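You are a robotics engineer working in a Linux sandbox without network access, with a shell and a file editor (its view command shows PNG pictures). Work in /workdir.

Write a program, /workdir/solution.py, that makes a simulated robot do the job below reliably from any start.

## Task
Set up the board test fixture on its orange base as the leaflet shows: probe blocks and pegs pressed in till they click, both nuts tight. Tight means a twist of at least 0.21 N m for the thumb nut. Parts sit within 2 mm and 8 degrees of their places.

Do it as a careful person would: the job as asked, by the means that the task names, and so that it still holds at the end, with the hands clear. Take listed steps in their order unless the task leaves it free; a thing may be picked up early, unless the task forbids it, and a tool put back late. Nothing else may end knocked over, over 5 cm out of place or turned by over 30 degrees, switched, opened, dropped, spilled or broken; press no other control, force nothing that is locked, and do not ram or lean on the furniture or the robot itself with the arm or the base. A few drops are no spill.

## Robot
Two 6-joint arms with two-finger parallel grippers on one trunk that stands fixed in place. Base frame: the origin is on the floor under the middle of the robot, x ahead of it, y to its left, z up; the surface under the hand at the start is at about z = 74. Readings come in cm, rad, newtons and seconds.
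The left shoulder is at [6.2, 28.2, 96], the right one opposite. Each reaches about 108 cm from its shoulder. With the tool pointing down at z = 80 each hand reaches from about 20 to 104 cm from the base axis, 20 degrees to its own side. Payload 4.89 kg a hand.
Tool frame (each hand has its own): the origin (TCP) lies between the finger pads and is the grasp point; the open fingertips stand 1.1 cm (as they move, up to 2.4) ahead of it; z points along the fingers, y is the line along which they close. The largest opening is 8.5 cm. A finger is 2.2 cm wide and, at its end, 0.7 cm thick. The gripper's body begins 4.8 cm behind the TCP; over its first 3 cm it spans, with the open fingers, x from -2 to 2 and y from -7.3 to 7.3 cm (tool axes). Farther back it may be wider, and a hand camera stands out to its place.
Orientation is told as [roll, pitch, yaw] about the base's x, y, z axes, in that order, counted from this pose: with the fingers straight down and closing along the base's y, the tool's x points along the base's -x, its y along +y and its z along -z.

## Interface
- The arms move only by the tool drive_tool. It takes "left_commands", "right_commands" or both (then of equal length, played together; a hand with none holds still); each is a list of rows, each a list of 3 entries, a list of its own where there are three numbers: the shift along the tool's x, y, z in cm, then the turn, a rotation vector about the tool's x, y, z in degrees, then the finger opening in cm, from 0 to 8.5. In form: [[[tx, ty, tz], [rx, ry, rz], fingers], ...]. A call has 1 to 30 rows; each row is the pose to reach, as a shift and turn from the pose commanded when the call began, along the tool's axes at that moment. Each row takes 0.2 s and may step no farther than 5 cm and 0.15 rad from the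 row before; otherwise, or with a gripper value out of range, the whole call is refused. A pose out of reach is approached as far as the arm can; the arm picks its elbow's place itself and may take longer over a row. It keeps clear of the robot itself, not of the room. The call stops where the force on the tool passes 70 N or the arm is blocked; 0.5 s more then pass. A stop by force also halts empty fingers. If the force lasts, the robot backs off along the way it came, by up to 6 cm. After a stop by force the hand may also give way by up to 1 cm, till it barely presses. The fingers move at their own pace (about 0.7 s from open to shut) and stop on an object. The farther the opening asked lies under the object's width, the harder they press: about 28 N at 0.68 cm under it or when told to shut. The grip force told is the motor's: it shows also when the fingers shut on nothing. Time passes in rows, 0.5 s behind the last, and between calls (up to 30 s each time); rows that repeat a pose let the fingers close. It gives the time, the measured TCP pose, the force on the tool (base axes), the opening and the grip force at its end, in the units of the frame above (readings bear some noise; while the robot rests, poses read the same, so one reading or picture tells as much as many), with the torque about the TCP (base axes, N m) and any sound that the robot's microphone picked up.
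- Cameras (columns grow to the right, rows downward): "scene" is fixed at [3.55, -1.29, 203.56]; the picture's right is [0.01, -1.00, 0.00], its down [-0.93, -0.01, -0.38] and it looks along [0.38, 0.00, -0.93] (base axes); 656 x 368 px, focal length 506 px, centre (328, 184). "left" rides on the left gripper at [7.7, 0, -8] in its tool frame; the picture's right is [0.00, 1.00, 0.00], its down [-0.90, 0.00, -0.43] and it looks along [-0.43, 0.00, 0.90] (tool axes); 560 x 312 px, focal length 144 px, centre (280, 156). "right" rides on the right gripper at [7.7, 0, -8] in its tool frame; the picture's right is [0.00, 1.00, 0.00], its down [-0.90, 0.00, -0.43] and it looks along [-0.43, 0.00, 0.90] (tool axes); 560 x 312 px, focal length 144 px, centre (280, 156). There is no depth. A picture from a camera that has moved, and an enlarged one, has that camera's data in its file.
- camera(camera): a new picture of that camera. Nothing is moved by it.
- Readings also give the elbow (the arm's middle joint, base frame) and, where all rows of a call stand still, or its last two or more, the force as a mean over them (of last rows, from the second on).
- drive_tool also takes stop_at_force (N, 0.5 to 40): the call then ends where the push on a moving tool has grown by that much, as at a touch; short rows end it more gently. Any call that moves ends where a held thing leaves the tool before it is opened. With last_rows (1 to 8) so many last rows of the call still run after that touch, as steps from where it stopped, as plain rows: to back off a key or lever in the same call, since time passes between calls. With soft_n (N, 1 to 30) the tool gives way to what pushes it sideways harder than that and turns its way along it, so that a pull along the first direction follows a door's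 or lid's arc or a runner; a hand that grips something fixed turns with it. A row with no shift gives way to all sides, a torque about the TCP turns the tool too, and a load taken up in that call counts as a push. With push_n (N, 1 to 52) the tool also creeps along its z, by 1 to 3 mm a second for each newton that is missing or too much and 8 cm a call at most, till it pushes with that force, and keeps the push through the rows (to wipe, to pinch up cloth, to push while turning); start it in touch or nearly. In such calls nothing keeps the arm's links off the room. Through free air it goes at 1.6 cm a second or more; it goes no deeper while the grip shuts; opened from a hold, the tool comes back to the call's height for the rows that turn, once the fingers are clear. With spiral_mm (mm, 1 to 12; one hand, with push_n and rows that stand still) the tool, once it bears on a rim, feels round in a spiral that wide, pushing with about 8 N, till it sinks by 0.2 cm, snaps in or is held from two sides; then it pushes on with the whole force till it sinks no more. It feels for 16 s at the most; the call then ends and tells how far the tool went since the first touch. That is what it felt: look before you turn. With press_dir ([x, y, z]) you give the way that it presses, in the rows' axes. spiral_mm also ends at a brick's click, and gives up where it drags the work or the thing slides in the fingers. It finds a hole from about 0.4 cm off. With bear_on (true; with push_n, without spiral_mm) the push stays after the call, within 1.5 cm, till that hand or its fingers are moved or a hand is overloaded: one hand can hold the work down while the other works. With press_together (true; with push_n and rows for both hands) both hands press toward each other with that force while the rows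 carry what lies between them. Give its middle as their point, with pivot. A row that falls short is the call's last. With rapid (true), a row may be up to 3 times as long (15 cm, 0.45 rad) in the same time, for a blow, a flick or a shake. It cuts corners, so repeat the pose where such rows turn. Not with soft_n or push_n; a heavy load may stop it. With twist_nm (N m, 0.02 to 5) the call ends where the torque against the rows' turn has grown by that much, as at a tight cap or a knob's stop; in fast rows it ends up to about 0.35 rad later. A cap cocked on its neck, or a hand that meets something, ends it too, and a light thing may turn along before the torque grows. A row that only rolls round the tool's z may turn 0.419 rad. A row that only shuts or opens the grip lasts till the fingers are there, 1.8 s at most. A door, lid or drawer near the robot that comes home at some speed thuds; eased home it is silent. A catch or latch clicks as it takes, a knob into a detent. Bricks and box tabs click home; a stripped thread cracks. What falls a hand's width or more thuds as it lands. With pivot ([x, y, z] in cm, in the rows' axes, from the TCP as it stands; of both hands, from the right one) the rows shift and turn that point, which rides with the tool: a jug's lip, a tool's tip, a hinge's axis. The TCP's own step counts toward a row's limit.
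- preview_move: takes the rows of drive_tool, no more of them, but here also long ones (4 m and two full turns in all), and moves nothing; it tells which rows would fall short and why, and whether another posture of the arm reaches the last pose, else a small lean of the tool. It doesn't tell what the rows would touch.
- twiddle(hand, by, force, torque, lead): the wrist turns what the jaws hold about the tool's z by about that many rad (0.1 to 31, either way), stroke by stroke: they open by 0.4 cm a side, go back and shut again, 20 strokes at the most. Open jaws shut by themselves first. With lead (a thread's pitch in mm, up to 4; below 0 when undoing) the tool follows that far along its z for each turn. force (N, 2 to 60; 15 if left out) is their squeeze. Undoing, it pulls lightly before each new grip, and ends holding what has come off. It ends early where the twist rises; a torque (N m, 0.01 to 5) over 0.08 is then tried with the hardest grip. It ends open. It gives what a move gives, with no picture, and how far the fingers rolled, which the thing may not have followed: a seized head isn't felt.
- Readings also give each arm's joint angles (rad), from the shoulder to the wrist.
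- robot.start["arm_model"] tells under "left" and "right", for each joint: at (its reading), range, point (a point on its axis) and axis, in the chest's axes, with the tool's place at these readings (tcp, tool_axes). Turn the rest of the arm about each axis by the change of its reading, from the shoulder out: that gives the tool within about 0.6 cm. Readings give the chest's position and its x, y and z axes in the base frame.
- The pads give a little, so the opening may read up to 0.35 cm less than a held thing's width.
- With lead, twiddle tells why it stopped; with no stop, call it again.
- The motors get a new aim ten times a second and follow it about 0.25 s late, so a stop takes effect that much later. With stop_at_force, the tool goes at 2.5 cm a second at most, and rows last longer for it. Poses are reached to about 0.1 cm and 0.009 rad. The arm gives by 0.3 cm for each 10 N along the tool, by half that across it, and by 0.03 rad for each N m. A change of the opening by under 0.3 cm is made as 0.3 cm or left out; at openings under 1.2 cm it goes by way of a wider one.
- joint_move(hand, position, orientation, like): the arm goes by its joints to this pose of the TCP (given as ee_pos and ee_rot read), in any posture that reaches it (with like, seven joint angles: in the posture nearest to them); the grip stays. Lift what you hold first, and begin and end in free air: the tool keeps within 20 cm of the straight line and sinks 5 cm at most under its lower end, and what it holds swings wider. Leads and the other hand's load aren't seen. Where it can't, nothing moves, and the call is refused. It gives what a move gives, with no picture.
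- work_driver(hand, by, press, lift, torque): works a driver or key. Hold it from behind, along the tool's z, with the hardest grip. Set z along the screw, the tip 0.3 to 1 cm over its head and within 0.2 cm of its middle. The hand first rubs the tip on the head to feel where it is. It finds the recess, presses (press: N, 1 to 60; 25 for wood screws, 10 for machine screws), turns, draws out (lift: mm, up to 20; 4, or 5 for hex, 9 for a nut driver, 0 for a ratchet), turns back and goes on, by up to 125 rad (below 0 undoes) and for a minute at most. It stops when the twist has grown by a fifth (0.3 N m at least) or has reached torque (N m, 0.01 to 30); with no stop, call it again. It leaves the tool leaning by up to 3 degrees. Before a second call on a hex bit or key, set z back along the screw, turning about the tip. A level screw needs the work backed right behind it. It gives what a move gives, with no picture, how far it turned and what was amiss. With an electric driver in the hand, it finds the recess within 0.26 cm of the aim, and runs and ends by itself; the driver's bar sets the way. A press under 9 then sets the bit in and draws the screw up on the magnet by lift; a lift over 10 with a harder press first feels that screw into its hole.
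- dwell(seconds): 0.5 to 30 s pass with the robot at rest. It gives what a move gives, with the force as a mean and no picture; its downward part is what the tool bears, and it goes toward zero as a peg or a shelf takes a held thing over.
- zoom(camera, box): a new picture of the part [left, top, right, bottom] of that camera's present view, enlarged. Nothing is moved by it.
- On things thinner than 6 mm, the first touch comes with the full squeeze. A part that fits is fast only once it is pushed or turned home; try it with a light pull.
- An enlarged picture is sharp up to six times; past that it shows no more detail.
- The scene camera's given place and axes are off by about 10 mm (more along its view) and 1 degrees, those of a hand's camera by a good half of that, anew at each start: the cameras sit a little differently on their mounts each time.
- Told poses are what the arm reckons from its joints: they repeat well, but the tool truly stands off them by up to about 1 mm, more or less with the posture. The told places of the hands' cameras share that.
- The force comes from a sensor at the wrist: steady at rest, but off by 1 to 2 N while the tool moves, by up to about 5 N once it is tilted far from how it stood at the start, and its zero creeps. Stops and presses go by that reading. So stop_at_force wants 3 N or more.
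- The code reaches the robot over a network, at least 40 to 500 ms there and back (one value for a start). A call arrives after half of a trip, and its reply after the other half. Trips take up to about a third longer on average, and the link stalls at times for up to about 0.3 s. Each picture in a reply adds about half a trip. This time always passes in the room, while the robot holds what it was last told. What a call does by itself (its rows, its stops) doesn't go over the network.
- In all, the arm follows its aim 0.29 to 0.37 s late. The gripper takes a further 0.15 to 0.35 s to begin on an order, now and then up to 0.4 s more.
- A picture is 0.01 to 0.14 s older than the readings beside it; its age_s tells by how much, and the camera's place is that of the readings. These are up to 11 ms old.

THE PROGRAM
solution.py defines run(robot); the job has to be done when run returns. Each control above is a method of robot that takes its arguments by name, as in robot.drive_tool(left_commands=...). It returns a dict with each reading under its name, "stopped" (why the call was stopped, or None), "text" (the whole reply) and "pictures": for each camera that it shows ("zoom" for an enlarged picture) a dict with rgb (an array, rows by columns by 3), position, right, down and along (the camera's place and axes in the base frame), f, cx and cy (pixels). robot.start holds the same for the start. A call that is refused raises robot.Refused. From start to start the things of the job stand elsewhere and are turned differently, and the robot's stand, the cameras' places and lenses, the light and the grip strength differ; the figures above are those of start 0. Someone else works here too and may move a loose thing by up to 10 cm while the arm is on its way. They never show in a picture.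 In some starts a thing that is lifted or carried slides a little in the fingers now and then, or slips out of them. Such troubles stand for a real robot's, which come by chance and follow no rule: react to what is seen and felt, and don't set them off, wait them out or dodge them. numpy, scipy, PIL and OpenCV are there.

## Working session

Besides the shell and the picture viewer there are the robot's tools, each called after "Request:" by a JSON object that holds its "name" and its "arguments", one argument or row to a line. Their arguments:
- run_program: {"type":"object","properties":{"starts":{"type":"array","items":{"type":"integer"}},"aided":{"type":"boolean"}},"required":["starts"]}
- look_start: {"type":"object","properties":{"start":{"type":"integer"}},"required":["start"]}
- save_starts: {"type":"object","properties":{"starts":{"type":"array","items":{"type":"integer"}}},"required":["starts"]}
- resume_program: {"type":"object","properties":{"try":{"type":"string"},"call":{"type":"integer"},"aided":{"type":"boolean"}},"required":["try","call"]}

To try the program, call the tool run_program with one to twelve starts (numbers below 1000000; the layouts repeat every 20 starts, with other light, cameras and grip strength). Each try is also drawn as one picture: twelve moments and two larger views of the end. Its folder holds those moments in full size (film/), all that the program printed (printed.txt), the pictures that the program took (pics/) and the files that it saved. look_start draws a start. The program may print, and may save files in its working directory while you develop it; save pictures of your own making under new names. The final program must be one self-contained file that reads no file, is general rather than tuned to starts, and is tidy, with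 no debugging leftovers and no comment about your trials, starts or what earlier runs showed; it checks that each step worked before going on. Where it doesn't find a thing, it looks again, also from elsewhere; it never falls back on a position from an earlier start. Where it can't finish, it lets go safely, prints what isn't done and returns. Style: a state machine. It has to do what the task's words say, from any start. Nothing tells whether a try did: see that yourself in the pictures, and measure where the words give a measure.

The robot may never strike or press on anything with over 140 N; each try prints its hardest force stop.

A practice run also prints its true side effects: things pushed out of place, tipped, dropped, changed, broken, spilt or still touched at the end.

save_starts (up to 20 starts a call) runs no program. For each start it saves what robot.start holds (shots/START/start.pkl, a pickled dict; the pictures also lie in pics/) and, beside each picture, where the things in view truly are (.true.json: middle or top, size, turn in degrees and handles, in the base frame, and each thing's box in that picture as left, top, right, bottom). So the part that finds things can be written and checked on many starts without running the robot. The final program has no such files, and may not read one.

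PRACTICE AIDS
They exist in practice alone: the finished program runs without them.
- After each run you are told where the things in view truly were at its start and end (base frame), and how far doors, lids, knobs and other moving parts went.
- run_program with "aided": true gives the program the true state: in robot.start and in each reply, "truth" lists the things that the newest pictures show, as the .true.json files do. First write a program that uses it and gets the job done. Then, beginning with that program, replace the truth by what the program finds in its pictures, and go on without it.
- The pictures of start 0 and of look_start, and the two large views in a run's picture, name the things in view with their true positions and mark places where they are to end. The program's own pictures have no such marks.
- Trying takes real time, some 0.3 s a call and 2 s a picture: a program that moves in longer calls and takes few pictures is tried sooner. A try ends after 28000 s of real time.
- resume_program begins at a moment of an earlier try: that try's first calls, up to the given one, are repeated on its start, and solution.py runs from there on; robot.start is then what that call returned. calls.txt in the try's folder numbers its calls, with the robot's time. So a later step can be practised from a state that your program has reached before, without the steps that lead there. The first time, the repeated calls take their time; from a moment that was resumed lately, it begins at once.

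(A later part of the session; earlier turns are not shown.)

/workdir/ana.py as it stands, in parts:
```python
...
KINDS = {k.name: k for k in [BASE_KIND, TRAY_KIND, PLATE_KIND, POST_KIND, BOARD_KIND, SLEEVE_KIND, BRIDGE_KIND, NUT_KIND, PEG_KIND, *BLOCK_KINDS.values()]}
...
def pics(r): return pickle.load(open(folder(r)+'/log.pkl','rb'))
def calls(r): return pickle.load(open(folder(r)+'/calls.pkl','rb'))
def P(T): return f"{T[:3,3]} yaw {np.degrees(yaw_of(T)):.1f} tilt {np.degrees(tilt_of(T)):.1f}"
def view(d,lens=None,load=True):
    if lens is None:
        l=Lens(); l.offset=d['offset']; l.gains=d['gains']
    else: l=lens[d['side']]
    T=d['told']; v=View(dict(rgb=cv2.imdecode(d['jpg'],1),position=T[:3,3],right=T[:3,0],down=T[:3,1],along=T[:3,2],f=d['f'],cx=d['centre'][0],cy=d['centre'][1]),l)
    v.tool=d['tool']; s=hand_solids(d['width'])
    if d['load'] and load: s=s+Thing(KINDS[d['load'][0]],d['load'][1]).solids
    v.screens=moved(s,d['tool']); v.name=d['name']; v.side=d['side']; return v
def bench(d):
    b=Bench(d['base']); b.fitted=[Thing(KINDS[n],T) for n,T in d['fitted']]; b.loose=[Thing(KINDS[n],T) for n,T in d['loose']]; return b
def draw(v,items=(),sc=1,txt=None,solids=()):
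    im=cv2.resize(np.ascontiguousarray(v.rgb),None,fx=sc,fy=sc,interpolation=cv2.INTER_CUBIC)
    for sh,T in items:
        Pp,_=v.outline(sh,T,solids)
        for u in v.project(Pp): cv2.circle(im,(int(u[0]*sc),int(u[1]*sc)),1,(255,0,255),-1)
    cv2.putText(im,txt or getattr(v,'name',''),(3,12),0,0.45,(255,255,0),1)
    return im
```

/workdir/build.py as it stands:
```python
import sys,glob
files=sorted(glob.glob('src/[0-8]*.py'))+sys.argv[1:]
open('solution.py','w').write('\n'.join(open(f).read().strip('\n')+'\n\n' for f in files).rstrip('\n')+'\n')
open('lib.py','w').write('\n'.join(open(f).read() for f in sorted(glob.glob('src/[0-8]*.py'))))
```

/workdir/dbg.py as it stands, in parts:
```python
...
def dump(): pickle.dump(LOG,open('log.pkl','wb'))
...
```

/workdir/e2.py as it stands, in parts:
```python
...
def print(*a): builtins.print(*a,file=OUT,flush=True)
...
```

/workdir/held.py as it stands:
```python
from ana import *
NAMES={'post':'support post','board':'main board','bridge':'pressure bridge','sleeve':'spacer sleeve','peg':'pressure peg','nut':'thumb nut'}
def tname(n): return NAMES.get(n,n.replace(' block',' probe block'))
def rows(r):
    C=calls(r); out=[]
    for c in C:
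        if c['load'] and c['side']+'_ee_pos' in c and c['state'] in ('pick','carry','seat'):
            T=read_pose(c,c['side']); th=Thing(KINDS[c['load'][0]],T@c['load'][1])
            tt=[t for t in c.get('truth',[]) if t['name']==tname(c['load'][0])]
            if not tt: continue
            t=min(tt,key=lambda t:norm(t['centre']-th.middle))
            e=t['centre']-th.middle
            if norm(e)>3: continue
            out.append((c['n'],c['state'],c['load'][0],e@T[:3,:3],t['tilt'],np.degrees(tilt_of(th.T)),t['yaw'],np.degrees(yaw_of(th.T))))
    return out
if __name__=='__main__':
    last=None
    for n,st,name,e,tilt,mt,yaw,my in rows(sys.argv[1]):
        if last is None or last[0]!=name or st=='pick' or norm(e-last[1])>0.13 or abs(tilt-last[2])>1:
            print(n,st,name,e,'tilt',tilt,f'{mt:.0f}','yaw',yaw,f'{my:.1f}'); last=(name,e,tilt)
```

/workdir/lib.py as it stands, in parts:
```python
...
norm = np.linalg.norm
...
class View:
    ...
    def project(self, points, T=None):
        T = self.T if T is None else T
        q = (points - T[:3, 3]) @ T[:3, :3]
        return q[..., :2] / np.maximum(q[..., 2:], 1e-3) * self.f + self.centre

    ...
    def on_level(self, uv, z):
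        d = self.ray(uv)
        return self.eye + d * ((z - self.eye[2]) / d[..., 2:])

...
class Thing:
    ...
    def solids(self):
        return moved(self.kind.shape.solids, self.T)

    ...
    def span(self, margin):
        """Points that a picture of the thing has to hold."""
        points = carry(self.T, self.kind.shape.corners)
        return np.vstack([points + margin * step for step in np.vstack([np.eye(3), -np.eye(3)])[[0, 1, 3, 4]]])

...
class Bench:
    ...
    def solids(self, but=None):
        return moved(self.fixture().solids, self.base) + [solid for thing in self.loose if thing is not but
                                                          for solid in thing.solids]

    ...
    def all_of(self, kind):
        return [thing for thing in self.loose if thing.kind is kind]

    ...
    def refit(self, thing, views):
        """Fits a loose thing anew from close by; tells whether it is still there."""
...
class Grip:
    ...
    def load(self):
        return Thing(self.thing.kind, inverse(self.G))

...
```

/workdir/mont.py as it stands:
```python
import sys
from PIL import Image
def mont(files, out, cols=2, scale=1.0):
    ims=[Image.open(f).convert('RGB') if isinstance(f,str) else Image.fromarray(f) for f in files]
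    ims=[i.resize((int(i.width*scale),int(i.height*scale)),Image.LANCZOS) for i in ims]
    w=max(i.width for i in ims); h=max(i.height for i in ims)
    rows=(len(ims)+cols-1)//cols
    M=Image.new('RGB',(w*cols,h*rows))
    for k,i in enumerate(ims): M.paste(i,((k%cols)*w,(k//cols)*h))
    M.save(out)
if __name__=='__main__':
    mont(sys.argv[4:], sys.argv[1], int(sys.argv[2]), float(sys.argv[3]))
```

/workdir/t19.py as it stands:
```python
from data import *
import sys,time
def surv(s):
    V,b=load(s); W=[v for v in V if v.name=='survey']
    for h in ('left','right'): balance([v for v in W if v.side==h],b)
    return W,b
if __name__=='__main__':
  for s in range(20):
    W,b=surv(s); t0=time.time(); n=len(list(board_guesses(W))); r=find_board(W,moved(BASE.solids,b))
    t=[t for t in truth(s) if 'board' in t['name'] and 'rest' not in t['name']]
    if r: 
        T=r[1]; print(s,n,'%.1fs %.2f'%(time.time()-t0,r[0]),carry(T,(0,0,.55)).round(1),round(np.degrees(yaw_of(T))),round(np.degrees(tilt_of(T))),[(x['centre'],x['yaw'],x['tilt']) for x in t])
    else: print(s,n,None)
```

```bash
cd /workdir; cat drops.sh summ.sh story.sh; grep -B3 -H "left the tool" runs/01[6-9]*/log.txt runs/02[0-2]*/log.txt | grep -v "^--" | cut -c1-210 | sed 's/runs\///; s/log.txt//' | head -60
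```

```text
for d in runs/$1_*; do echo "##### $d"; grep -E '^(!!|\$\$|END|Traceback)|Error' $d/log.txt | grep -v "dropped on purpose" | sed 's/; looking again.//; s/ *the commanded pose is now the measured one//; s/the held thing left the tool/LEFT/' | cut -c1-130 | uniq -c | sed 's/^ *1 //; s/^ *//' | head -${2:-40}; done
for d in runs/$1_*; do echo "##### $d"; grep -E '^(!!|END|Traceback|== (survey|recover|finish))|Error' $d/log.txt | cut -c1-170 | head -${2:-14}; done
# story.sh RUN_START from_call to_call : decisions only
awk -v a=$2 -v b=$3 '/^ +#[0-9]+ /{n=substr($1,2)+0} n>=a && n<=b' runs/0${1%_*}_start${1#*_}/log.txt | grep -E "^(!!|\\$\\$|    (plan|refit|misfit)|        ${4:-post})|spiral|stopped|drive_tool 1  .* g=[1-9]" | grep -v "on purpose" | sed 's/the left tool went since the first touch//; s/the right tool went since the first touch//; s/ tilt 90.0//; s/ Mz=[-0-9.]*//; s/{[^}]*}//; s/  */ /g' | cut -c1-150 | uniq
019_start0/-      #687 drive_tool 1  t=1497 r p=[63.76  7.25 86.06] F=[0.1 0.8 1. ] Mz=0.00 w=2.72 g=28 
019_start0/-      #688 drive_tool 5  t=1498 r p=[63.7   7.04 86.95] F=[  0.2  -4.3 -14.4] Mz=-0.11 w=2.72 g=28 
019_start0/-== carry [nut 16] t=1498 cpu=78 call=688
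019_start0/:      #689 drive_tool 5  t=1500 r p=[63.7   7.26 92.99] F=[ 0.4 -0.4 -0.1] Mz=-0.01 w=0.00 g=23 stopped in row 3 (right hand): the held thing left the tool; 
019_start0/:!! carry: the right arm was stopped: stopped in row 3 (right hand): the held thing left the tool; the commanded pose is now the measured one
019_start0/-      #721 drive_tool 1  t=1543 l p=[63.57  7.45 86.09] F=[ 0.6 -0.2 -0.2] Mz=-0.08 w=2.72 g=28 
019_start0/-      #722 drive_tool 5  t=1544 l p=[63.41  7.28 87.11] F=[ -0.2  -5.1 -14.9] Mz=-0.17 w=2.72 g=28 
019_start0/-== carry [nut 16] t=1544 cpu=87 call=722
019_start0/:      #723 drive_tool 5  t=1546 l p=[63.53  7.44 93.01] F=[ 0.6 -0.2 -0.2] Mz=-0.02 w=0.00 g=23 stopped in row 3 (left hand): the held thing left the tool; 
019_start0/:!! carry: the left arm was stopped: stopped in row 3 (left hand): the held thing left the tool; the commanded pose is now the measured one
019_start0/-== recover [nut 16] t=1595 cpu=98 call=758
019_start0/-      #759 dwell 0 {'seconds': 1.0} t=1597 r p=[65.21  4.17 93.93] F=[-1.7 38.5 37.6] Mz=-0.04 w=3.48 g=25 
019_start0/-== carry [nut 16] t=1597 cpu=98 call=759
019_start0/:      #760 drive_tool 3  t=1599 r p=[65.44  3.87 92.43] F=[-1.5 11.8  0.6] Mz=-0.02 w=2.92 g=28 stopped in row 3 (right hand): the held thing left the tool; 
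019_start0/:!! carry: the right arm was stopped: stopped in row 3 (right hand): the held thing left the tool; the commanded pose is now the measured one
019_start0/-    follow_base: False [63.43 -1.72 77.2 ] yaw -89.8 tilt 0.0
019_start0/-!! The fixture is not where it was seen; looking again.
019_start0/-== survey [nut 16] t=1603 cpu=98 call=764
019_start0/:      #765 drive_tool 2  t=1605 r p=[65.35  3.11 98.3 ] F=[ 1.4 -0.1  0.5] Mz=0.00 w=0.00 g=23 heard: thud|stopped in row 2 (right hand): the held thing left the tool; 
019_start0/:!! survey: the right arm was stopped: stopped in row 2 (right hand): the held thing left the tool; the commanded pose is now the measured one
020_start3/-      #337 drive_tool 1  t=779 l p=[ 38.05 -32.92  76.63] F=[-0.4 -0.2  0.7] Mz=-0.04 w=2.68 g=24 
020_start3/-      #338 drive_tool 5  t=781 l p=[ 38.04 -32.87  78.17] F=[-0.2 -0.2 -0.2] Mz=-0.05 w=2.68 g=24 
020_start3/-== carry [nut 13] t=781 cpu=31 call=338
020_start3/:      #339 drive_tool 13  t=782 l p=[ 38.06 -32.93  92.5 ] F=[0.  0.1 0.6] Mz=-0.05 w=0.00 g=19 heard: thud|stopped in row 5 (left hand): the held thing left the tool; 
020_start3/:!! carry: the left arm was stopped: stopped in row 5 (left hand): the held thing left the tool; the commanded pose is now the measured one
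022_start25/-      #501 drive_tool 2 {'push_n': 5, 'spiral_mm': 4} t=1179 l p=[62.81 -1.06 88.24] F=[-0.6  0.5  7.4] Mz=0.09 w=1.37 g=35 the left tool went since the first touch: [0.04, 0.03, -0.14]
022_start25/-      #502 drive_tool 3 {'stop_at_force': 7} t=1181 l p=[62.98 -1.09 88.25] F=[-1.1 -0.5  7.6] Mz=0.07 w=1.37 g=35 
022_start25/-      #503 drive_tool 16 {'stop_at_force': 7} t=1182 l p=[62.93 -1.08 88.25] F=[0.6 0.5 4.6] Mz=0.08 w=1.37 g=34 stopped in row 4 (left hand): force; 
022_start25/:      #504 drive_tool 2 {'push_n': 5, 'spiral_mm': 4} t=1186 l p=[63.23 -1.   88.01] F=[0.2 0.5 3.5] Mz=0.06 w=0.00 g=28 the left tool went since the first touch: [0.32, 0.09, -0.23]|st
022_start39/-      #56 drive_tool 1  t=105 l p=[58.34 15.92 80.65] F=[-0.5 -0.9  0.3] Mz=0.01 w=2.40 g=40 
022_start39/-      #57 drive_tool 5  t=107 l p=[58.4  15.89 82.21] F=[ 0.  -0.9 -0.5] Mz=0.00 w=2.40 g=40 
022_start39/-== carry [red block 0] t=107 cpu=21 call=57
022_start39/:      #58 drive_tool 16  t=111 l p=[66.37  1.67 92.46] F=[-0.4 -0.6 -0.5] Mz=0.01 w=0.00 g=30 stopped in row 15 (left hand): the held thing left the tool; 
022_start39/:!! carry: the left arm was stopped: stopped in row 15 (left hand): the held thing left the tool; the commanded pose is now the measured one
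```

```bash
cd /workdir; python build.py >/dev/null; OMP_NUM_THREADS=1 python crop.py; cat t58.py
```

```text
# where each dropped thing came to rest (truth), in the base's frame
from ana import *
from held import tname
import re
for d in sorted(glob.glob(f'runs/{sys.argv[1]}_*')):
    r=d.split('/')[1].lstrip('0').replace('start',''); C=calls(r); L=pics(r)
    lines=open(d+'/log.txt').read().split('\n'); n=0
    for l in lines:
        m=re.match(r'\s+#(\d+)',l)
        if m: n=int(m.group(1))
        if l.startswith('$$ DROP') or (l.startswith('!!') and 'left the tool' in l):
            c0=[c for c in C if c['n']<=n and c['load'] and c.get('truth')][-1]
            name=c0['load'][0]
            before=[t for c in C if c['n']==n-1 for t in c.get('truth',[]) if t['name']==tname(name)]
            after=[c for c in C if c['n']>=n+4 and c.get('truth')][0]
            base=[p['base'] for p in L if p['n']<=n and p['base'] is not None][-1]
            tcp=np.array([c for c in C if c['n']==n][0][c0['side']+'_ee_pos'])
            cand=[t for t in after['truth'] if t['name']==tname(name) and all(norm(np.array(t['centre'])-b['centre'])>0.3 for b in before)]
            print(r,n,name,'tcp',carry(inverse(base),tcp).round(1),'->',[(carry(inverse(base),t['centre']).round(1).tolist(),t['centre'].tolist() if hasattr(t['centre'],'tolist') else t['centre'],t['tilt']) for t in cand])
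```

View /workdir/v/a.png

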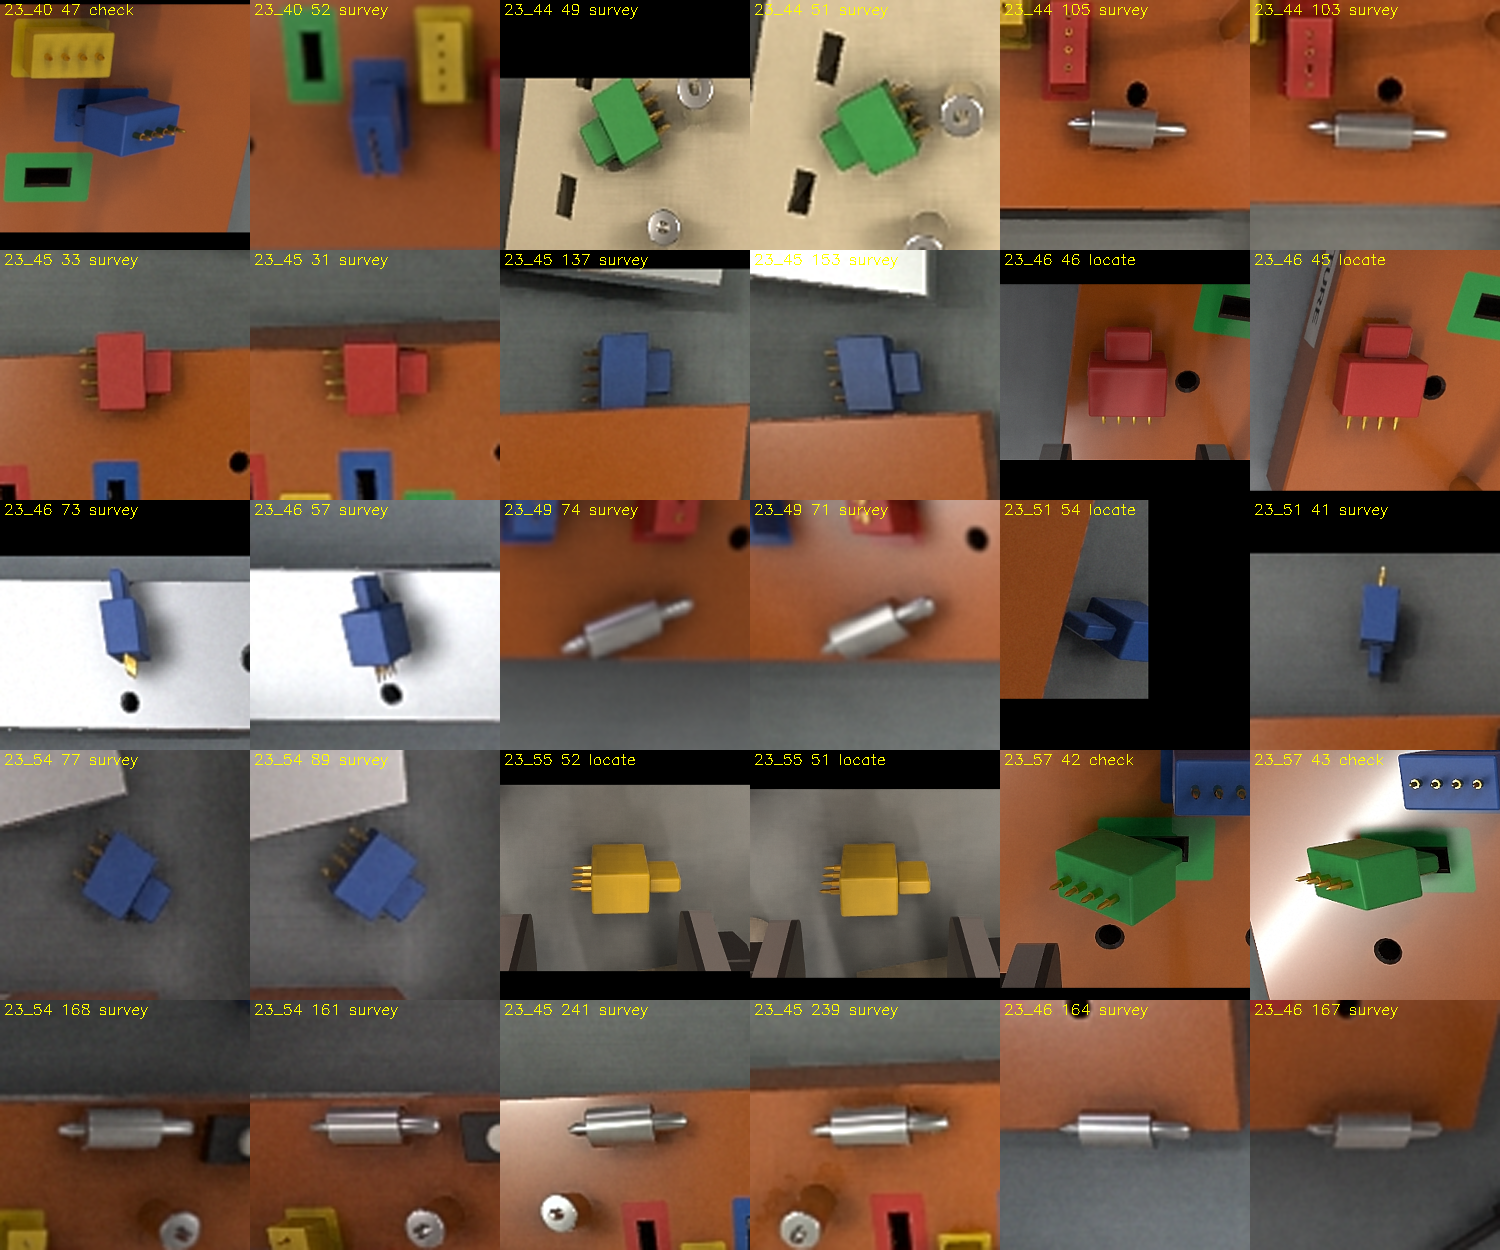

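```bash
cd /workdir; OMP_NUM_THREADS=1 python t58.py 023 | cut -c1-170; python - <<'E'
from ana import *
C=calls('23_40'); print([c for c in C if c.get('truth')][0]['truth'][:4])
E
```

```text
23_40 119 blue block tcp [ 1.   0.8 11.6] -> [([1.1, 1.3, 1.2], [65.0, -3.1, 78.4], 30)]
23_41 79 yellow block tcp [-10.4   3.9  15.2] -> [([-18.6, 3.1, 1.5], [71.8, 21.6, 78.7], 0)]
23_41 140 blue block tcp [-10.3  -8.3  15.3] -> [([-13.3, -23.6, -2.6], [45.1, 16.3, 74.6], 90)]
23_41 242 post tcp [-6.  -2.1  8.4] -> [([-3.5, -3.6, 0.7], [65.2, 6.5, 77.9], 90)]
23_41 301 post tcp [ 1.9 -5.  15.2] -> [([-4.9, -10.9, -2.5], [57.8, 7.9, 74.7], 90), ([-0.6, -8.2, -2.5], [60.5, 3.6, 74.7], 90)]
23_41 383 post tcp [-4.7 -2.2 15.2] -> [([-14.1, 1.5, -2.5], [70.2, 17.1, 74.7], 90)]
23_43 58 red block tcp [  6.1 -12.9  15.2] -> [([8.6, -15.2, -1.5], [54.0, 9.3, 75.7], 0)]
23_43 143 blue block tcp [  4.1 -10.   15.2] -> [([6.6, -12.2, -1.5], [55.9, 6.3, 75.7], 0)]
23_43 204 green block tcp [  2.7 -11.1  15. ] -> [([6.5, -11.6, -2.6], [56.0, 5.7, 74.6], 90)]
23_43 275 post tcp [-6.1 -2.1  5.1] -> [([-6.0, -2.0, 1.0], [68.2, -4.3, 78.2], 0)]
23_43 292 post tcp [-6.   2.   5.1] -> [([-6.0, 2.2, 1.0], [68.0, -8.5, 78.2], 0)]
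23_43 327 post tcp [6.  2.1 5.1] -> [([6.1, 2.2, 1.0], [56.0, -8.1, 78.2], 0)]
23_43 384 sleeve tcp [11.  16.6 15. ] -> [([17.3, 22.7, 0.2], [44.1, -28.3, 77.4], 0)]
23_43 472 nut tcp [-9.2 -0.2 11.4] -> []
23_43 580 nut tcp [-4.9 -1.8 15.1] -> []
23_43 642 peg tcp [12.1 -8.5 15.1] -> [([13.0, -11.4, -2.6], [49.4, 5.7, 74.6], 83)]
23_43 719 peg tcp [-5.   1.9 15.2] -> [([-3.6, -10.2, -2.6], [66.0, 3.9, 74.6], 83)]
23_43 801 peg tcp [ -3.8 -13.5  15.1] -> [([-2.2, -19.5, -2.6], [65.0, 13.0, 74.6], 83)]
23_43 882 peg tcp [-4.7 -3.2 15.2] -> [([-4.9, -9.0, -2.6], [67.3, 2.7, 74.6], 83)]
23_44 118 green block tcp [-9.6  4.7 15.2] -> [([-20.1, 2.0, 1.4], [70.7, 18.1, 78.6], 90)]
23_44 219 post tcp [-17.2   5.6  15.2] -> [([-21.7, 5.6, 1.8], [74.3, 19.7, 79.0], 0)]
23_44 275 post tcp [-2.3  4.3 15.2] -> [([-5.6, 3.1, 0.7], [71.9, 3.6, 77.9], 90)]
23_44 336 post tcp [-7.2  7.  15.3] -> [([-15.4, 7.3, 1.5], [76.0, 13.4, 78.7], 90)]
23_45 58 red block tcp [-1.9  5.  15.2] -> [([1.6, 5.2, 0.6], [60.0, 6.3, 77.8], 90)]
23_45 257 yellow block tcp [17.8 -3.7 15.2] -> [([17.8, -3.7, 1.5], [68.2, 22.8, 78.7], 0)]
23_45 312 blue block tcp [ 1.8  5.  15.2] -> [([7.0, 7.3, -2.6], [57.7, 11.6, 74.6], 90)]
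23_45 468 post tcp [-0.4 -5.4 15.2] -> [([-3.5, -11.1, -2.5], [76.5, 1.9, 74.7], 90)]
23_45 541 post tcp [-1.9  5.1 15.1] -> [([-3.5, 4.9, 0.7], [60.5, 1.2, 77.9], 90)]
23_46 59 red block tcp [ 1.8 -5.  15.1] -> [([5.8, -4.2, 0.6], [64.6, -12.9, 77.8], 90)]
23_46 171 blue block tcp [-1.7 -5.  15. ] -> [([-5.7, -14.9, 0.8], [53.9, -1.4, 78.0], 90)]
23_46 337 post tcp [-14.9   1.2  15.1] -> [([-22.5, -0.8, 1.8], [68.0, 15.5, 79.0], 0)]
23_46 398 post tcp [-2.9  4.3 15.1] -> [([-7.2, 5.8, 0.7], [74.6, 0.2, 77.9], 90)]
23_46 462 post tcp [ 6.  -2.2 11.9] -> [([7.6, -9.5, -2.5], [59.3, -14.6, 74.7], 90)]
23_49 79 yellow block tcp [-1.1 -0.8 11.6] -> [([-1.6, -0.0, 1.7], [53.7, 4.6, 78.9], 0)]
23_49 188 post tcp [ 0.4  5.3 15.3] -> [([-2.3, 4.8, 0.7], [58.5, 5.3, 77.9], 90)]
23_49 270 post tcp [ 6.1 -2.   5.5] -> [([6.0, -2.1, 1.0], [51.6, -3.0, 78.2], 0)]
23_51 101 blue block tcp [ 1.9 -5.2 15.1] -> [([-2.7, -9.2, -2.0], [44.5, 10.7, 75.2], 90)]
23_54 59 red block tcp [ 1.8 -5.  15.2] -> [([5.5, -4.7, 0.6], [59.1, -7.6, 77.8], 90)]
23_54 194 blue block tcp [-1.9 -4.9 15.2] -> [([-10.0, -9.9, -2.6], [53.8, 7.9, 74.6], 90)]
23_54 361 post tcp [-2.4 -5.2 15.2] -> [([-4.3, -5.2, 0.7], [58.5, 2.3, 77.9], 90)]
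23_54 422 post tcp [ 6.  -2.1  5.1] -> [([6.0, -2.1, 1.0], [61.6, -8.0, 78.2], 0)]
23_55 78 yellow block tcp [ -4.8 -11.2  15.1] -> [([-8.5, -11.3, -2.0], [67.2, 15.6, 75.2], 90)]
23_55 289 green block tcp [ 3.3 -0.8  4.4] -> [([5.9, -1.5, 0.6], [60.4, -0.4, 77.8], 90)]
23_55 480 sleeve tcp [-9.3  0.1 13.8] -> [([-9.1, 0.1, 2.6], [73.8, 6.4, 79.8], 0)]
23_55 538 nut tcp [11.1 -6.1 15.1] -> []
23_55 615 nut tcp [ 5.2 -1.  15.2] -> []
23_55 721 peg tcp [ -3.3 -32.3  15.2] -> []
23_55 799 peg tcp [-21.3 -18.1  15.3] -> [([-23.8, -21.9, -2.6], [74.1, 32.8, 74.6], 83)]
23_55 867 peg tcp [ 5.2  1.1 15.1] -> [([-6.6, -12.6, -2.6], [64.8, 15.6, 74.6], 83)]
23_57 117 green block tcp [ 3.2 -0.8  4.5] -> [([3.4, -1.6, 1.3], [57.8, 2.9, 78.5], 38)]
23_59 58 red block tcp [-5.2 17.7 15.2] -> [([-8.0, 15.3, -2.6], [57.9, 9.5, 74.6], 90)]
23_59 173 green block tcp [ 1.7  5.  15.2] -> [([7.2, 13.4, -2.6], [73.1, 7.6, 74.6], 90)]
[{'name': 'fixture base', 'centre': [63.7, -2.0, 79.6], 'size': [22.0, 12.0, 11.2], 'yaw': -90.0, 'tilt': 0, 'foot_top_z': [74.0, 85.2]}, {'name': 'support post', 'centre': [53.8, 20.5, 79.0], 'size': [1.3, 1.3, 4.4], 'yaw': -90.0, 'tilt': 0, 'foot_top_z': [76.8, 81.2]}, {'name': 'support post', 'centre': [58.4, 20.5, 79.0], 'size': [1.3, 1.3, 4.4], 'yaw': -90.0, 'tilt': 0, 'foot_top_z': [76.8, 81.2]}, {'name': 'support post', 'centre': [63.0, 20.5, 79.0], 'size': [1.3, 1.3, 4.4], 'yaw': -90.0, 'tilt': 0, 'foot_top_z': [76.8, 81.2]}]
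```

```bash
cd /workdir; cp -r src src_bak6; cat t20.py; cat held.py | head -20; cat > t60.py <<'E'
# collects the first survey after each drop with the truth -> data/drops.pkl
from ana import *
from held import tname
import re
out=[]
for d in sorted(glob.glob('runs/023_*'))+sorted(glob.glob('runs/022_start39')):
    r=d.split('/')[1].lstrip('0').replace('start',''); C=calls(r); L=pics(r)
    lines=open(d+'/log.txt').read().split('\n'); n=0; seen=set()
    for l in lines:
        m=re.match(r'\s+#(\d+)',l)
        if m: n=int(m.group(1))
        if l.startswith('$$ DROP') or (l.startswith('!!') and 'left the tool' in l):
            cs=[c for c in C if c['n']<=n and c['load']]
            name=cs[-1]['load'][0]
            after=[p for p in L if p['n']>n]
            k=next((i for i,p in enumerate(after) if p['name']=='survey'),None)
            if k is None or any(p['name'] not in('check',) for p in after[:k]) or after[k]['n'] in seen: continue
            S=list(itertools.takewhile(lambda p:p['name']=='survey',after[k:]))
            if len(S)<12: continue
            S=S[:12] if len(S)==12 or (S[11]['told'][0,3]<S[0]['told'][0,3]+1 and not np.allclose(S[0]['told'][2,3],0)) and after[k]['tool'][2,3]>98.5 else S[:16]
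            seen.add(S[0]['n'])
            tr={}
            for c in C:
                if S[0]['n']<=c['n']<=S[-1]['n']:
                    for t in c.get('truth',[]): tr[(t['name'],tuple(np.round(t['centre'],0)))]=t
            nxt=after[k+len(S):]
            close=list(itertools.takewhile(lambda p:p['name']=='locate',nxt))
            out.append(dict(run=r,n=n,kind=name,views=S,checks=after[:k],close=close,truth=list(tr.values()),tcp=cs[-1][cs[-1]['side']+'_ee_pos']))
            print(r,n,name,len(S),len(after[:k]),len(close),len(tr))
pickle.dump(out,open('data/drops.pkl','wb'))
E
OMP_NUM_THREADS=1 python t60.py | tr '\n' ';'
```

```text
from t19 import *
import lib
COUNTS={**{k:1 for k in BLOCK_KINDS.values()},POST_KIND:4,BOARD_KIND:1,SLEEVE_KIND:2,BRIDGE_KIND:1,NUT_KIND:2,PEG_KIND:4}
def plan_image(B,W,txt=''):
    ch=B.chart; col,_=ch.mosaic(W,74.0,[]); im=np.clip(col*120,0,255).astype(np.uint8).copy()
    def poly(s,c): 
        P=s.corners(); cv2.polylines(im,[cv2.convexHull(ch.cells(P)[:,::-1].astype(np.int32))],True,c,1)
    for s in B.solids(): poly(s,(255,0,255))
    for s in B.clutter: poly(s,(255,255,0))
    for p in B.free_spots: cv2.circle(im,tuple(int(x) for x in ch.cells(p)[::-1]),1,(0,255,0),-1)
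    im=im[::-1,::-1].copy(); cv2.putText(im,txt,(3,22),0,0.8,(255,255,0),2); return im
if __name__=='__main__':
  ims=[]
  for s in map(int,sys.argv[1:]):
    W,b=surv(s); B=Bench(b); t0=time.time()
    rej={}
    acc=B.accept
    def accept(c,counts):
        acc(c,counts)
        for t in c:
            if not any(o.kind is t.kind and norm(o.middle-t.middle)<1.5 for o in B.loose): rej[t.kind.name]=max(rej.get(t.kind.name,0),t.score)
    B.accept=accept
    B.take_stock(W,COUNTS); dt=time.time()-t0
    tr=truth(s)
    out=[]
    for k in [TRAY_KIND,PLATE_KIND]+list(COUNTS):
        T=B.all_of(k); C=[np.array(t['centre']) for t in tr if k.name.split()[-1] in t['name'] and k.name.split()[0] in t['name']]
        miss=sum(not any(norm((t.middle-c)[:2])<0.5 for t in T) for c in C)
        out.append(k.name[:3]+' '+','.join('%02d'%(100*t.score) for t in T)+'/%02d'%(100*rej.get(k.name,0))+('!MISS' if miss or len(T)<COUNTS.get(k,1) else ''))
    print(s,'%.0fs'%dt,' '.join(out),flush=True)
    ims.append(plan_image(B,W,str(s))); pickle.dump(dict(base=B.base,loose=[(t.kind.name,t.T,t.score) for t in B.loose],clutter=[(c.T,c.half) for c in B.clutter],free=B.free_spots),open(f'data/b{s}.pkl','wb'))
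  mont(ims,'v/a.png' if int(sys.argv[1])>=10 else 'v/b.png',5,0.46)
from ana import *
NAMES={'post':'support post','board':'main board','bridge':'pressure bridge','sleeve':'spacer sleeve','peg':'pressure peg','nut':'thumb nut'}
def tname(n): return NAMES.get(n,n.replace(' block',' probe block'))
def rows(r):
    C=calls(r); out=[]
    for c in C:
        if c['load'] and c['side']+'_ee_pos' in c and c['state'] in ('pick','carry','seat'):
            T=read_pose(c,c['side']); th=Thing(KINDS[c['load'][0]],T@c['load'][1])
            tt=[t for t in c.get('truth',[]) if t['name']==tname(c['load'][0])]
            if not tt: continue
            t=min(tt,key=lambda t:norm(t['centre']-th.middle))
            e=t['centre']-th.middle
            if norm(e)>3: continue
            out.append((c['n'],c['state'],c['load'][0],e@T[:3,:3],t['tilt'],np.degrees(tilt_of(th.T)),t['yaw'],np.degrees(yaw_of(th.T))))
    return out
if __name__=='__main__':
    last=None
    for n,st,name,e,tilt,mt,yaw,my in rows(sys.argv[1]):
        if last is None or last[0]!=name or st=='pick' or norm(e-last[1])>0.13 or abs(tilt-last[2])>1:
            print(n,st,name,e,'tilt',tilt,f'{mt:.0f}','yaw',yaw,f'{my:.1f}'); last=(name,e,tilt)
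23_40 119 blue block 16 1 0 16;23_41 79 yellow block 16 0 2 16;23_41 140 blue block 16 0 4 16;23_41 242 post 12 1 2 16;23_41 301 post 16 0 2 16;23_41 383 post 16 0 2 16;23_43 58 red block 16 0 2 16;23_43 143 blue block 16 0 2 16;23_43 204 green block 12 0 4 16;23_43 384 sleeve 16 0 2 16;23_43 472 nut 16 2 2 16;23_43 580 nut 16 0 2 16;23_43 642 peg 12 0 2 16;23_43 719 peg 16 0 2 16;23_43 801 peg 16 0 2 16;23_43 882 peg 12 0 4 16;23_44 118 green block 16 0 0 16;23_44 219 post 12 0 2 16;23_44 275 post 16 0 2 16;23_44 336 post 16 0 5 16;23_45 58 red block 16 0 0 16;23_45 257 yellow block 12 0 2 16;23_45 312 blue block 16 0 0 16;23_45 468 post 12 0 2 16;23_45 541 post 16 0 6 16;23_46 59 red block 16 0 6 16;23_46 171 blue block 16 0 0 16;23_46 337 post 16 0 2 16;23_46 398 post 16 0 2 16;23_46 462 post 12 1 0 16;23_49 79 yellow block 16 1 2 16;23_49 188 post 16 0 2 16;23_49 270 post 12 1 3 16;23_51 101 blue block 16 0 2 16;23_54 59 red block 16 0 0 16;23_54 194 blue block 12 0 0 16;23_54 361 post 16 0 2 16;23_55 78 yellow block 16 0 4 16;23_55 289 green block 12 2 6 16;23_55 538 nut 16 0 2 16;23_55 615 nut 16 0 5 16;23_55 721 peg 12 0 2 16;23_55 799 peg 16 0 2 16;23_55 867 peg 16 1 4 16;23_57 117 green block 16 2 3 16;23_59 58 red block 16 0 4 16;23_59 173 green block 16 0 6 16;22_39 58 red block 16 0 0 16;
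```

```bash
cd /workdir; python - <<'E'
import glob,re,collections,numpy as np
S=collections.defaultdict(list)
for f in glob.glob('runs/022_*/log.txt')+glob.glob('runs/023_*/log.txt'):
    last=None;first=None
    for l in open(f):
        if l.startswith('== locate'): first=None
        m=re.match(r'\s+refit: True (.*?) \[.*tilt ([\d.]+) score ([\d.]+)',l)
        if m:
            last=(m.group(1).split()[-1]+('' if float(m.group(2))<35 else ' lying'),float(m.group(3)))
            first=first or last
        if l.startswith('== pick') and last: S[last[0]].append((first[1],last[1])); last=None
for k,v in sorted(S.items()):
    v=np.array(v); print(k,len(v),'first',np.sort(v[:,0])[:8],np.median(v[:,0]),'last',np.sort(v[:,1])[:10],np.median(v[:,1]))
E
bash story.sh 23_46 59 170 "red block" | head -40
```

```text
block 109 first [0.44 0.44 0.46 0.5  0.51 0.63 0.67 0.68] 0.75 last [0.44 0.45 0.45 0.46 0.47 0.61 0.61 0.61 0.62 0.62] 0.7
block lying 16 first [0.54 0.55 0.55 0.57 0.58 0.58 0.58 0.61] 0.62 last [0.48 0.5  0.52 0.54 0.54 0.55 0.55 0.55 0.57 0.58] 0.56
board 21 first [0.74 0.74 0.81 0.81 0.83 0.84 0.84 0.84] 0.85 last [0.72 0.79 0.81 0.81 0.83 0.84 0.85 0.85 0.85 0.85] 0.85
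bridge 13 first [0.83 0.87 0.87 0.87 0.87 0.88 0.88 0.89] 0.88 last [0.83 0.84 0.84 0.84 0.86 0.86 0.86 0.86 0.87 0.88] 0.86
nut 28 first [0.28 0.55 0.59 0.61 0.65 0.65 0.71 0.71] 0.73 last [0.5  0.58 0.61 0.61 0.63 0.63 0.65 0.65 0.66 0.66] 0.68
nut lying 4 first [0.39 0.55 0.63 0.67] 0.5900000000000001 last [0.49 0.57 0.57 0.7 ] 0.57
peg lying 82 first [0.54 0.54 0.57 0.58 0.59 0.6  0.6  0.61] 0.66 last [0.48 0.5  0.52 0.52 0.53 0.53 0.54 0.54 0.55 0.55] 0.625
post 86 first [0.49 0.51 0.52 0.53 0.53 0.54 0.55 0.55] 0.62 last [0.43 0.45 0.48 0.49 0.49 0.51 0.51 0.52 0.52 0.52] 0.58
post lying 11 first [0.3  0.37 0.4  0.4  0.43 0.44 0.44 0.45] 0.44 last [0.33 0.35 0.35 0.35 0.36 0.37 0.37 0.38 0.44 0.45] 0.37
sleeve 26 first [0.68 0.7  0.75 0.77 0.77 0.79 0.79 0.79] 0.82 last [0.66 0.67 0.68 0.68 0.68 0.69 0.72 0.72 0.73 0.74] 0.75
sleeve lying 1 first [0.77] 0.77 last [0.69] 0.69
$$ DROP red block near [63.8 -8.88 92.28]
 #60 drive_tool 1 t=102 l p=[63.79 -8.87 92.29] F=[-0.3 -0.3 -0.1] w=0.00 g=16 
 red block [ 64.56 -12.16 77.85] yaw 98.7 0.57
 plan: True right red block at [ 64.68 -12.9 77.85] tilt 90 w 2.4 open 3.2 cost 2.79 final False [49.62 17.06 74.65]
 refit: True red block [ 64.64 -12.21 77.85] yaw 98.0 score 0.57
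 plan: True right red block at [ 64.75 -12.95 77.85] tilt 90 w 2.4 open 3.2 cost 2.58 final False [ 89.52 -29.14 74.65]
 refit: True red block [ 64.55 -12.13 78.11] yaw -101.3 tilt 97.3 score 0.55
 #98 drive_tool 1 t=170 r p=[ 64.78 -14.29 79.84] F=[-1.4 -0.3 4.9] w=2.45 g=24 
 #101 drive_tool 1 t=177 r p=[ 89.55 -31.08 77.27] F=[-0.3 -0.1 0. ] w=2.45 g=24 
 #103 drive_tool 1 t=180 r p=[ 89.59 -31.06 76.9 ] F=[ 0.2 -0.2 0.9] w=2.45 g=24 
 plan: True right red block at [ 89.52 -29.89 74.65] tilt 30 w 2.4 open 3.6 cost 0.02 final False [63.52 11.02 77.9 ]
 refit: True red block [ 89.77 -29.24 74.65] yaw 90.3 score 0.64
 plan: True right red block at [ 89.77 -29.99 74.65] tilt 30 w 2.4 open 3.6 cost 0.07 final False [63.52 11.02 77.9 ]
 refit: True red block [ 89.75 -29.24 74.65] yaw 90.5 score 0.54
 #113 drive_tool 1 t=195 r p=[ 89.79 -31.72 76.22] F=[ 0.9 -0.2 2.3] w=2.41 g=24 
 #116 drive_tool 1 t=202 r p=[63.49 12.53 81.77] F=[-1. -0.5 -1.1] w=2.41 g=24 
 #117 drive_tool 1 t=203 r p=[63.53 12.63 81.76] F=[-0.9 -0.3 -1.2] w=2.41 g=24 
 #118 drive_tool 1 t=204 r p=[63.55 12.62 81.87] F=[-0.5 -0.6 -1.4] w=2.41 g=24 
 #120 drive_tool 1 t=208 r p=[63.45 12.59 80.64] F=[-0.8 -0.4 -0.3] w=2.41 g=24 
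 plan: True right red block at [63.52 11.02 78.65] tilt 0 w 2.4 open 3.2 cost 1.57 final True [69.59 -3.71 77.2 ]
!! locate: there is no place to look from
!! survey: the right arm fell short of its aim
$$ GAVE UP red block
 plan: True right yellow block at [72.69 11.02 78.65] tilt 0 w 1.3 open 2.5 cost 1.33 final True [68. -5.91 77.2 ]
 refit: True yellow block [72.74 10.97 77.9 ] yaw 90.2 tilt 0.0 score 0.71
 plan: True right yellow block at [72.74 10.97 78.65] tilt 0 w 1.3 open 2.5 cost 1.16 final True [68. -5.91 77.2 ]
 refit: True yellow block [72.75 10.97 77.9 ] yaw 89.8 tilt 0.0 score 0.75
 #150 drive_tool 1 t=252 r p=[72.73 10.99 80.65] F=[-0.3 -0.3 0.2] w=1.33 g=24 
 #155 drive_tool 1 t=262 r p=[68.04 -6.03 81.54] F=[ 0. -0.6 0. ] w=1.29 g=24 
 #156 drive_tool 13 t=264 r p=[68.05 -5.91 80.63] F=[-0.3 0.5 1. ] w=1.29 g=24 stopped in row 11 (right hand): force; 
 #157 drive_tool 2 t=268 r p=[68. -5.9 79.82] F=[0.1 0.1 2.1] w=1.29 g=24 : [-0.06, 0.03, -0.78]|heard: snap|stopped in row 2 (right hand): it sank an
 #158 drive_tool 1 t=269 r p=[68. -5.9 79.82] F=[0. 0.2 0.4] w=1.29 g=24 
 misfit: 0.15900676362619043 yellow block [67.92 -5.94 77.26] yaw -89.6 tilt 0.0 score 0.62
 plan: True right blue block at [58.89 11.04 78.65] tilt 0 w 2.4 open 3.2 cost 1.81 final True [69.66 -8.2 77.2 ]
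 refit: True blue block [58.86 10.94 77.9 ] yaw 89.0 tilt 0.0 score 0.76
 plan: True right blue block at [58.86 10.94 78.65] tilt 0 w 2.4 open 3.2 cost 1.62 final True [69.66 -8.2 77.2 ]
 refit: True blue block [58.88 10.99 77.9 ] yaw 90.2 tilt 0.0 score 0.61
 #169 drive_tool 1 t=285 r p=[58.89 11. 80.67] F=[-0.8 -0.4 0.5] w=2.41 g=24 
```

```bash
cd /workdir; cat > t61.py <<'E'
from ana import *
D=pickle.load(open('data/drops.pkl','rb'))
ims=[]
for key in sys.argv[1:]:
    e=next(e for e in D if f"{e['run']}:{e['n']}"==key)
    V=[view(d) for d in e['close'][:2]]; b=bench(e['close'][1]); kind=KINDS[e['kind']]
    c=V[1].on_level(V[1].size/2,75)
    th=min(b.all_of(kind),key=lambda t:norm(V[1].project(t.middle)-V[1].size/2))
    b.refit(th,V); print(key,P(th.T),th.score)
    for v in V:
        uv=v.project(th.span(0.3)); lo=np.maximum(uv.min(0),0).astype(int); hi=np.minimum(uv.max(0),v.size).astype(int)
        sc=380/max(hi-lo); im=draw(v,[(kind.shape,th.T)],sc=sc,solids=b.solids(th))
        im=im[int(lo[1]*sc):int(hi[1]*sc),int(lo[0]*sc):int(hi[0]*sc)]; o=np.zeros((380,380,3),np.uint8); o[:im.shape[0],:im.shape[1]]=im[:380,:380]; ims.append(o)
mont(ims,'v/a.png',4,1.0)
E
OMP_NUM_THREADS=1 python t61.py 23_41:242 23_41:301 23_41:383 23_45:468 23_41:140 23_46:59
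```

```text
23_41:242 [57.97 25.73 77.9 ] yaw 91.7 tilt 0.0 0.6078803142173941
23_41:301 [71.8  26.14 77.9 ] yaw 91.7 tilt 0.0 0.5473174957053866
23_41:383 [56.62 21.81 78.55] yaw 93.7 tilt 90.0 1.0
23_45:468 [54.32 26.94 77.9 ] yaw 91.1 tilt 0.0 0.5220683925959507
23_41:140 [44.76 17.08 74.65] yaw 121.0 tilt 90.0 0.5994982910225773
23_46:59 [ 64.55 -12.13  78.11] yaw -101.3 tilt 97.3 0.5478284492838713
```

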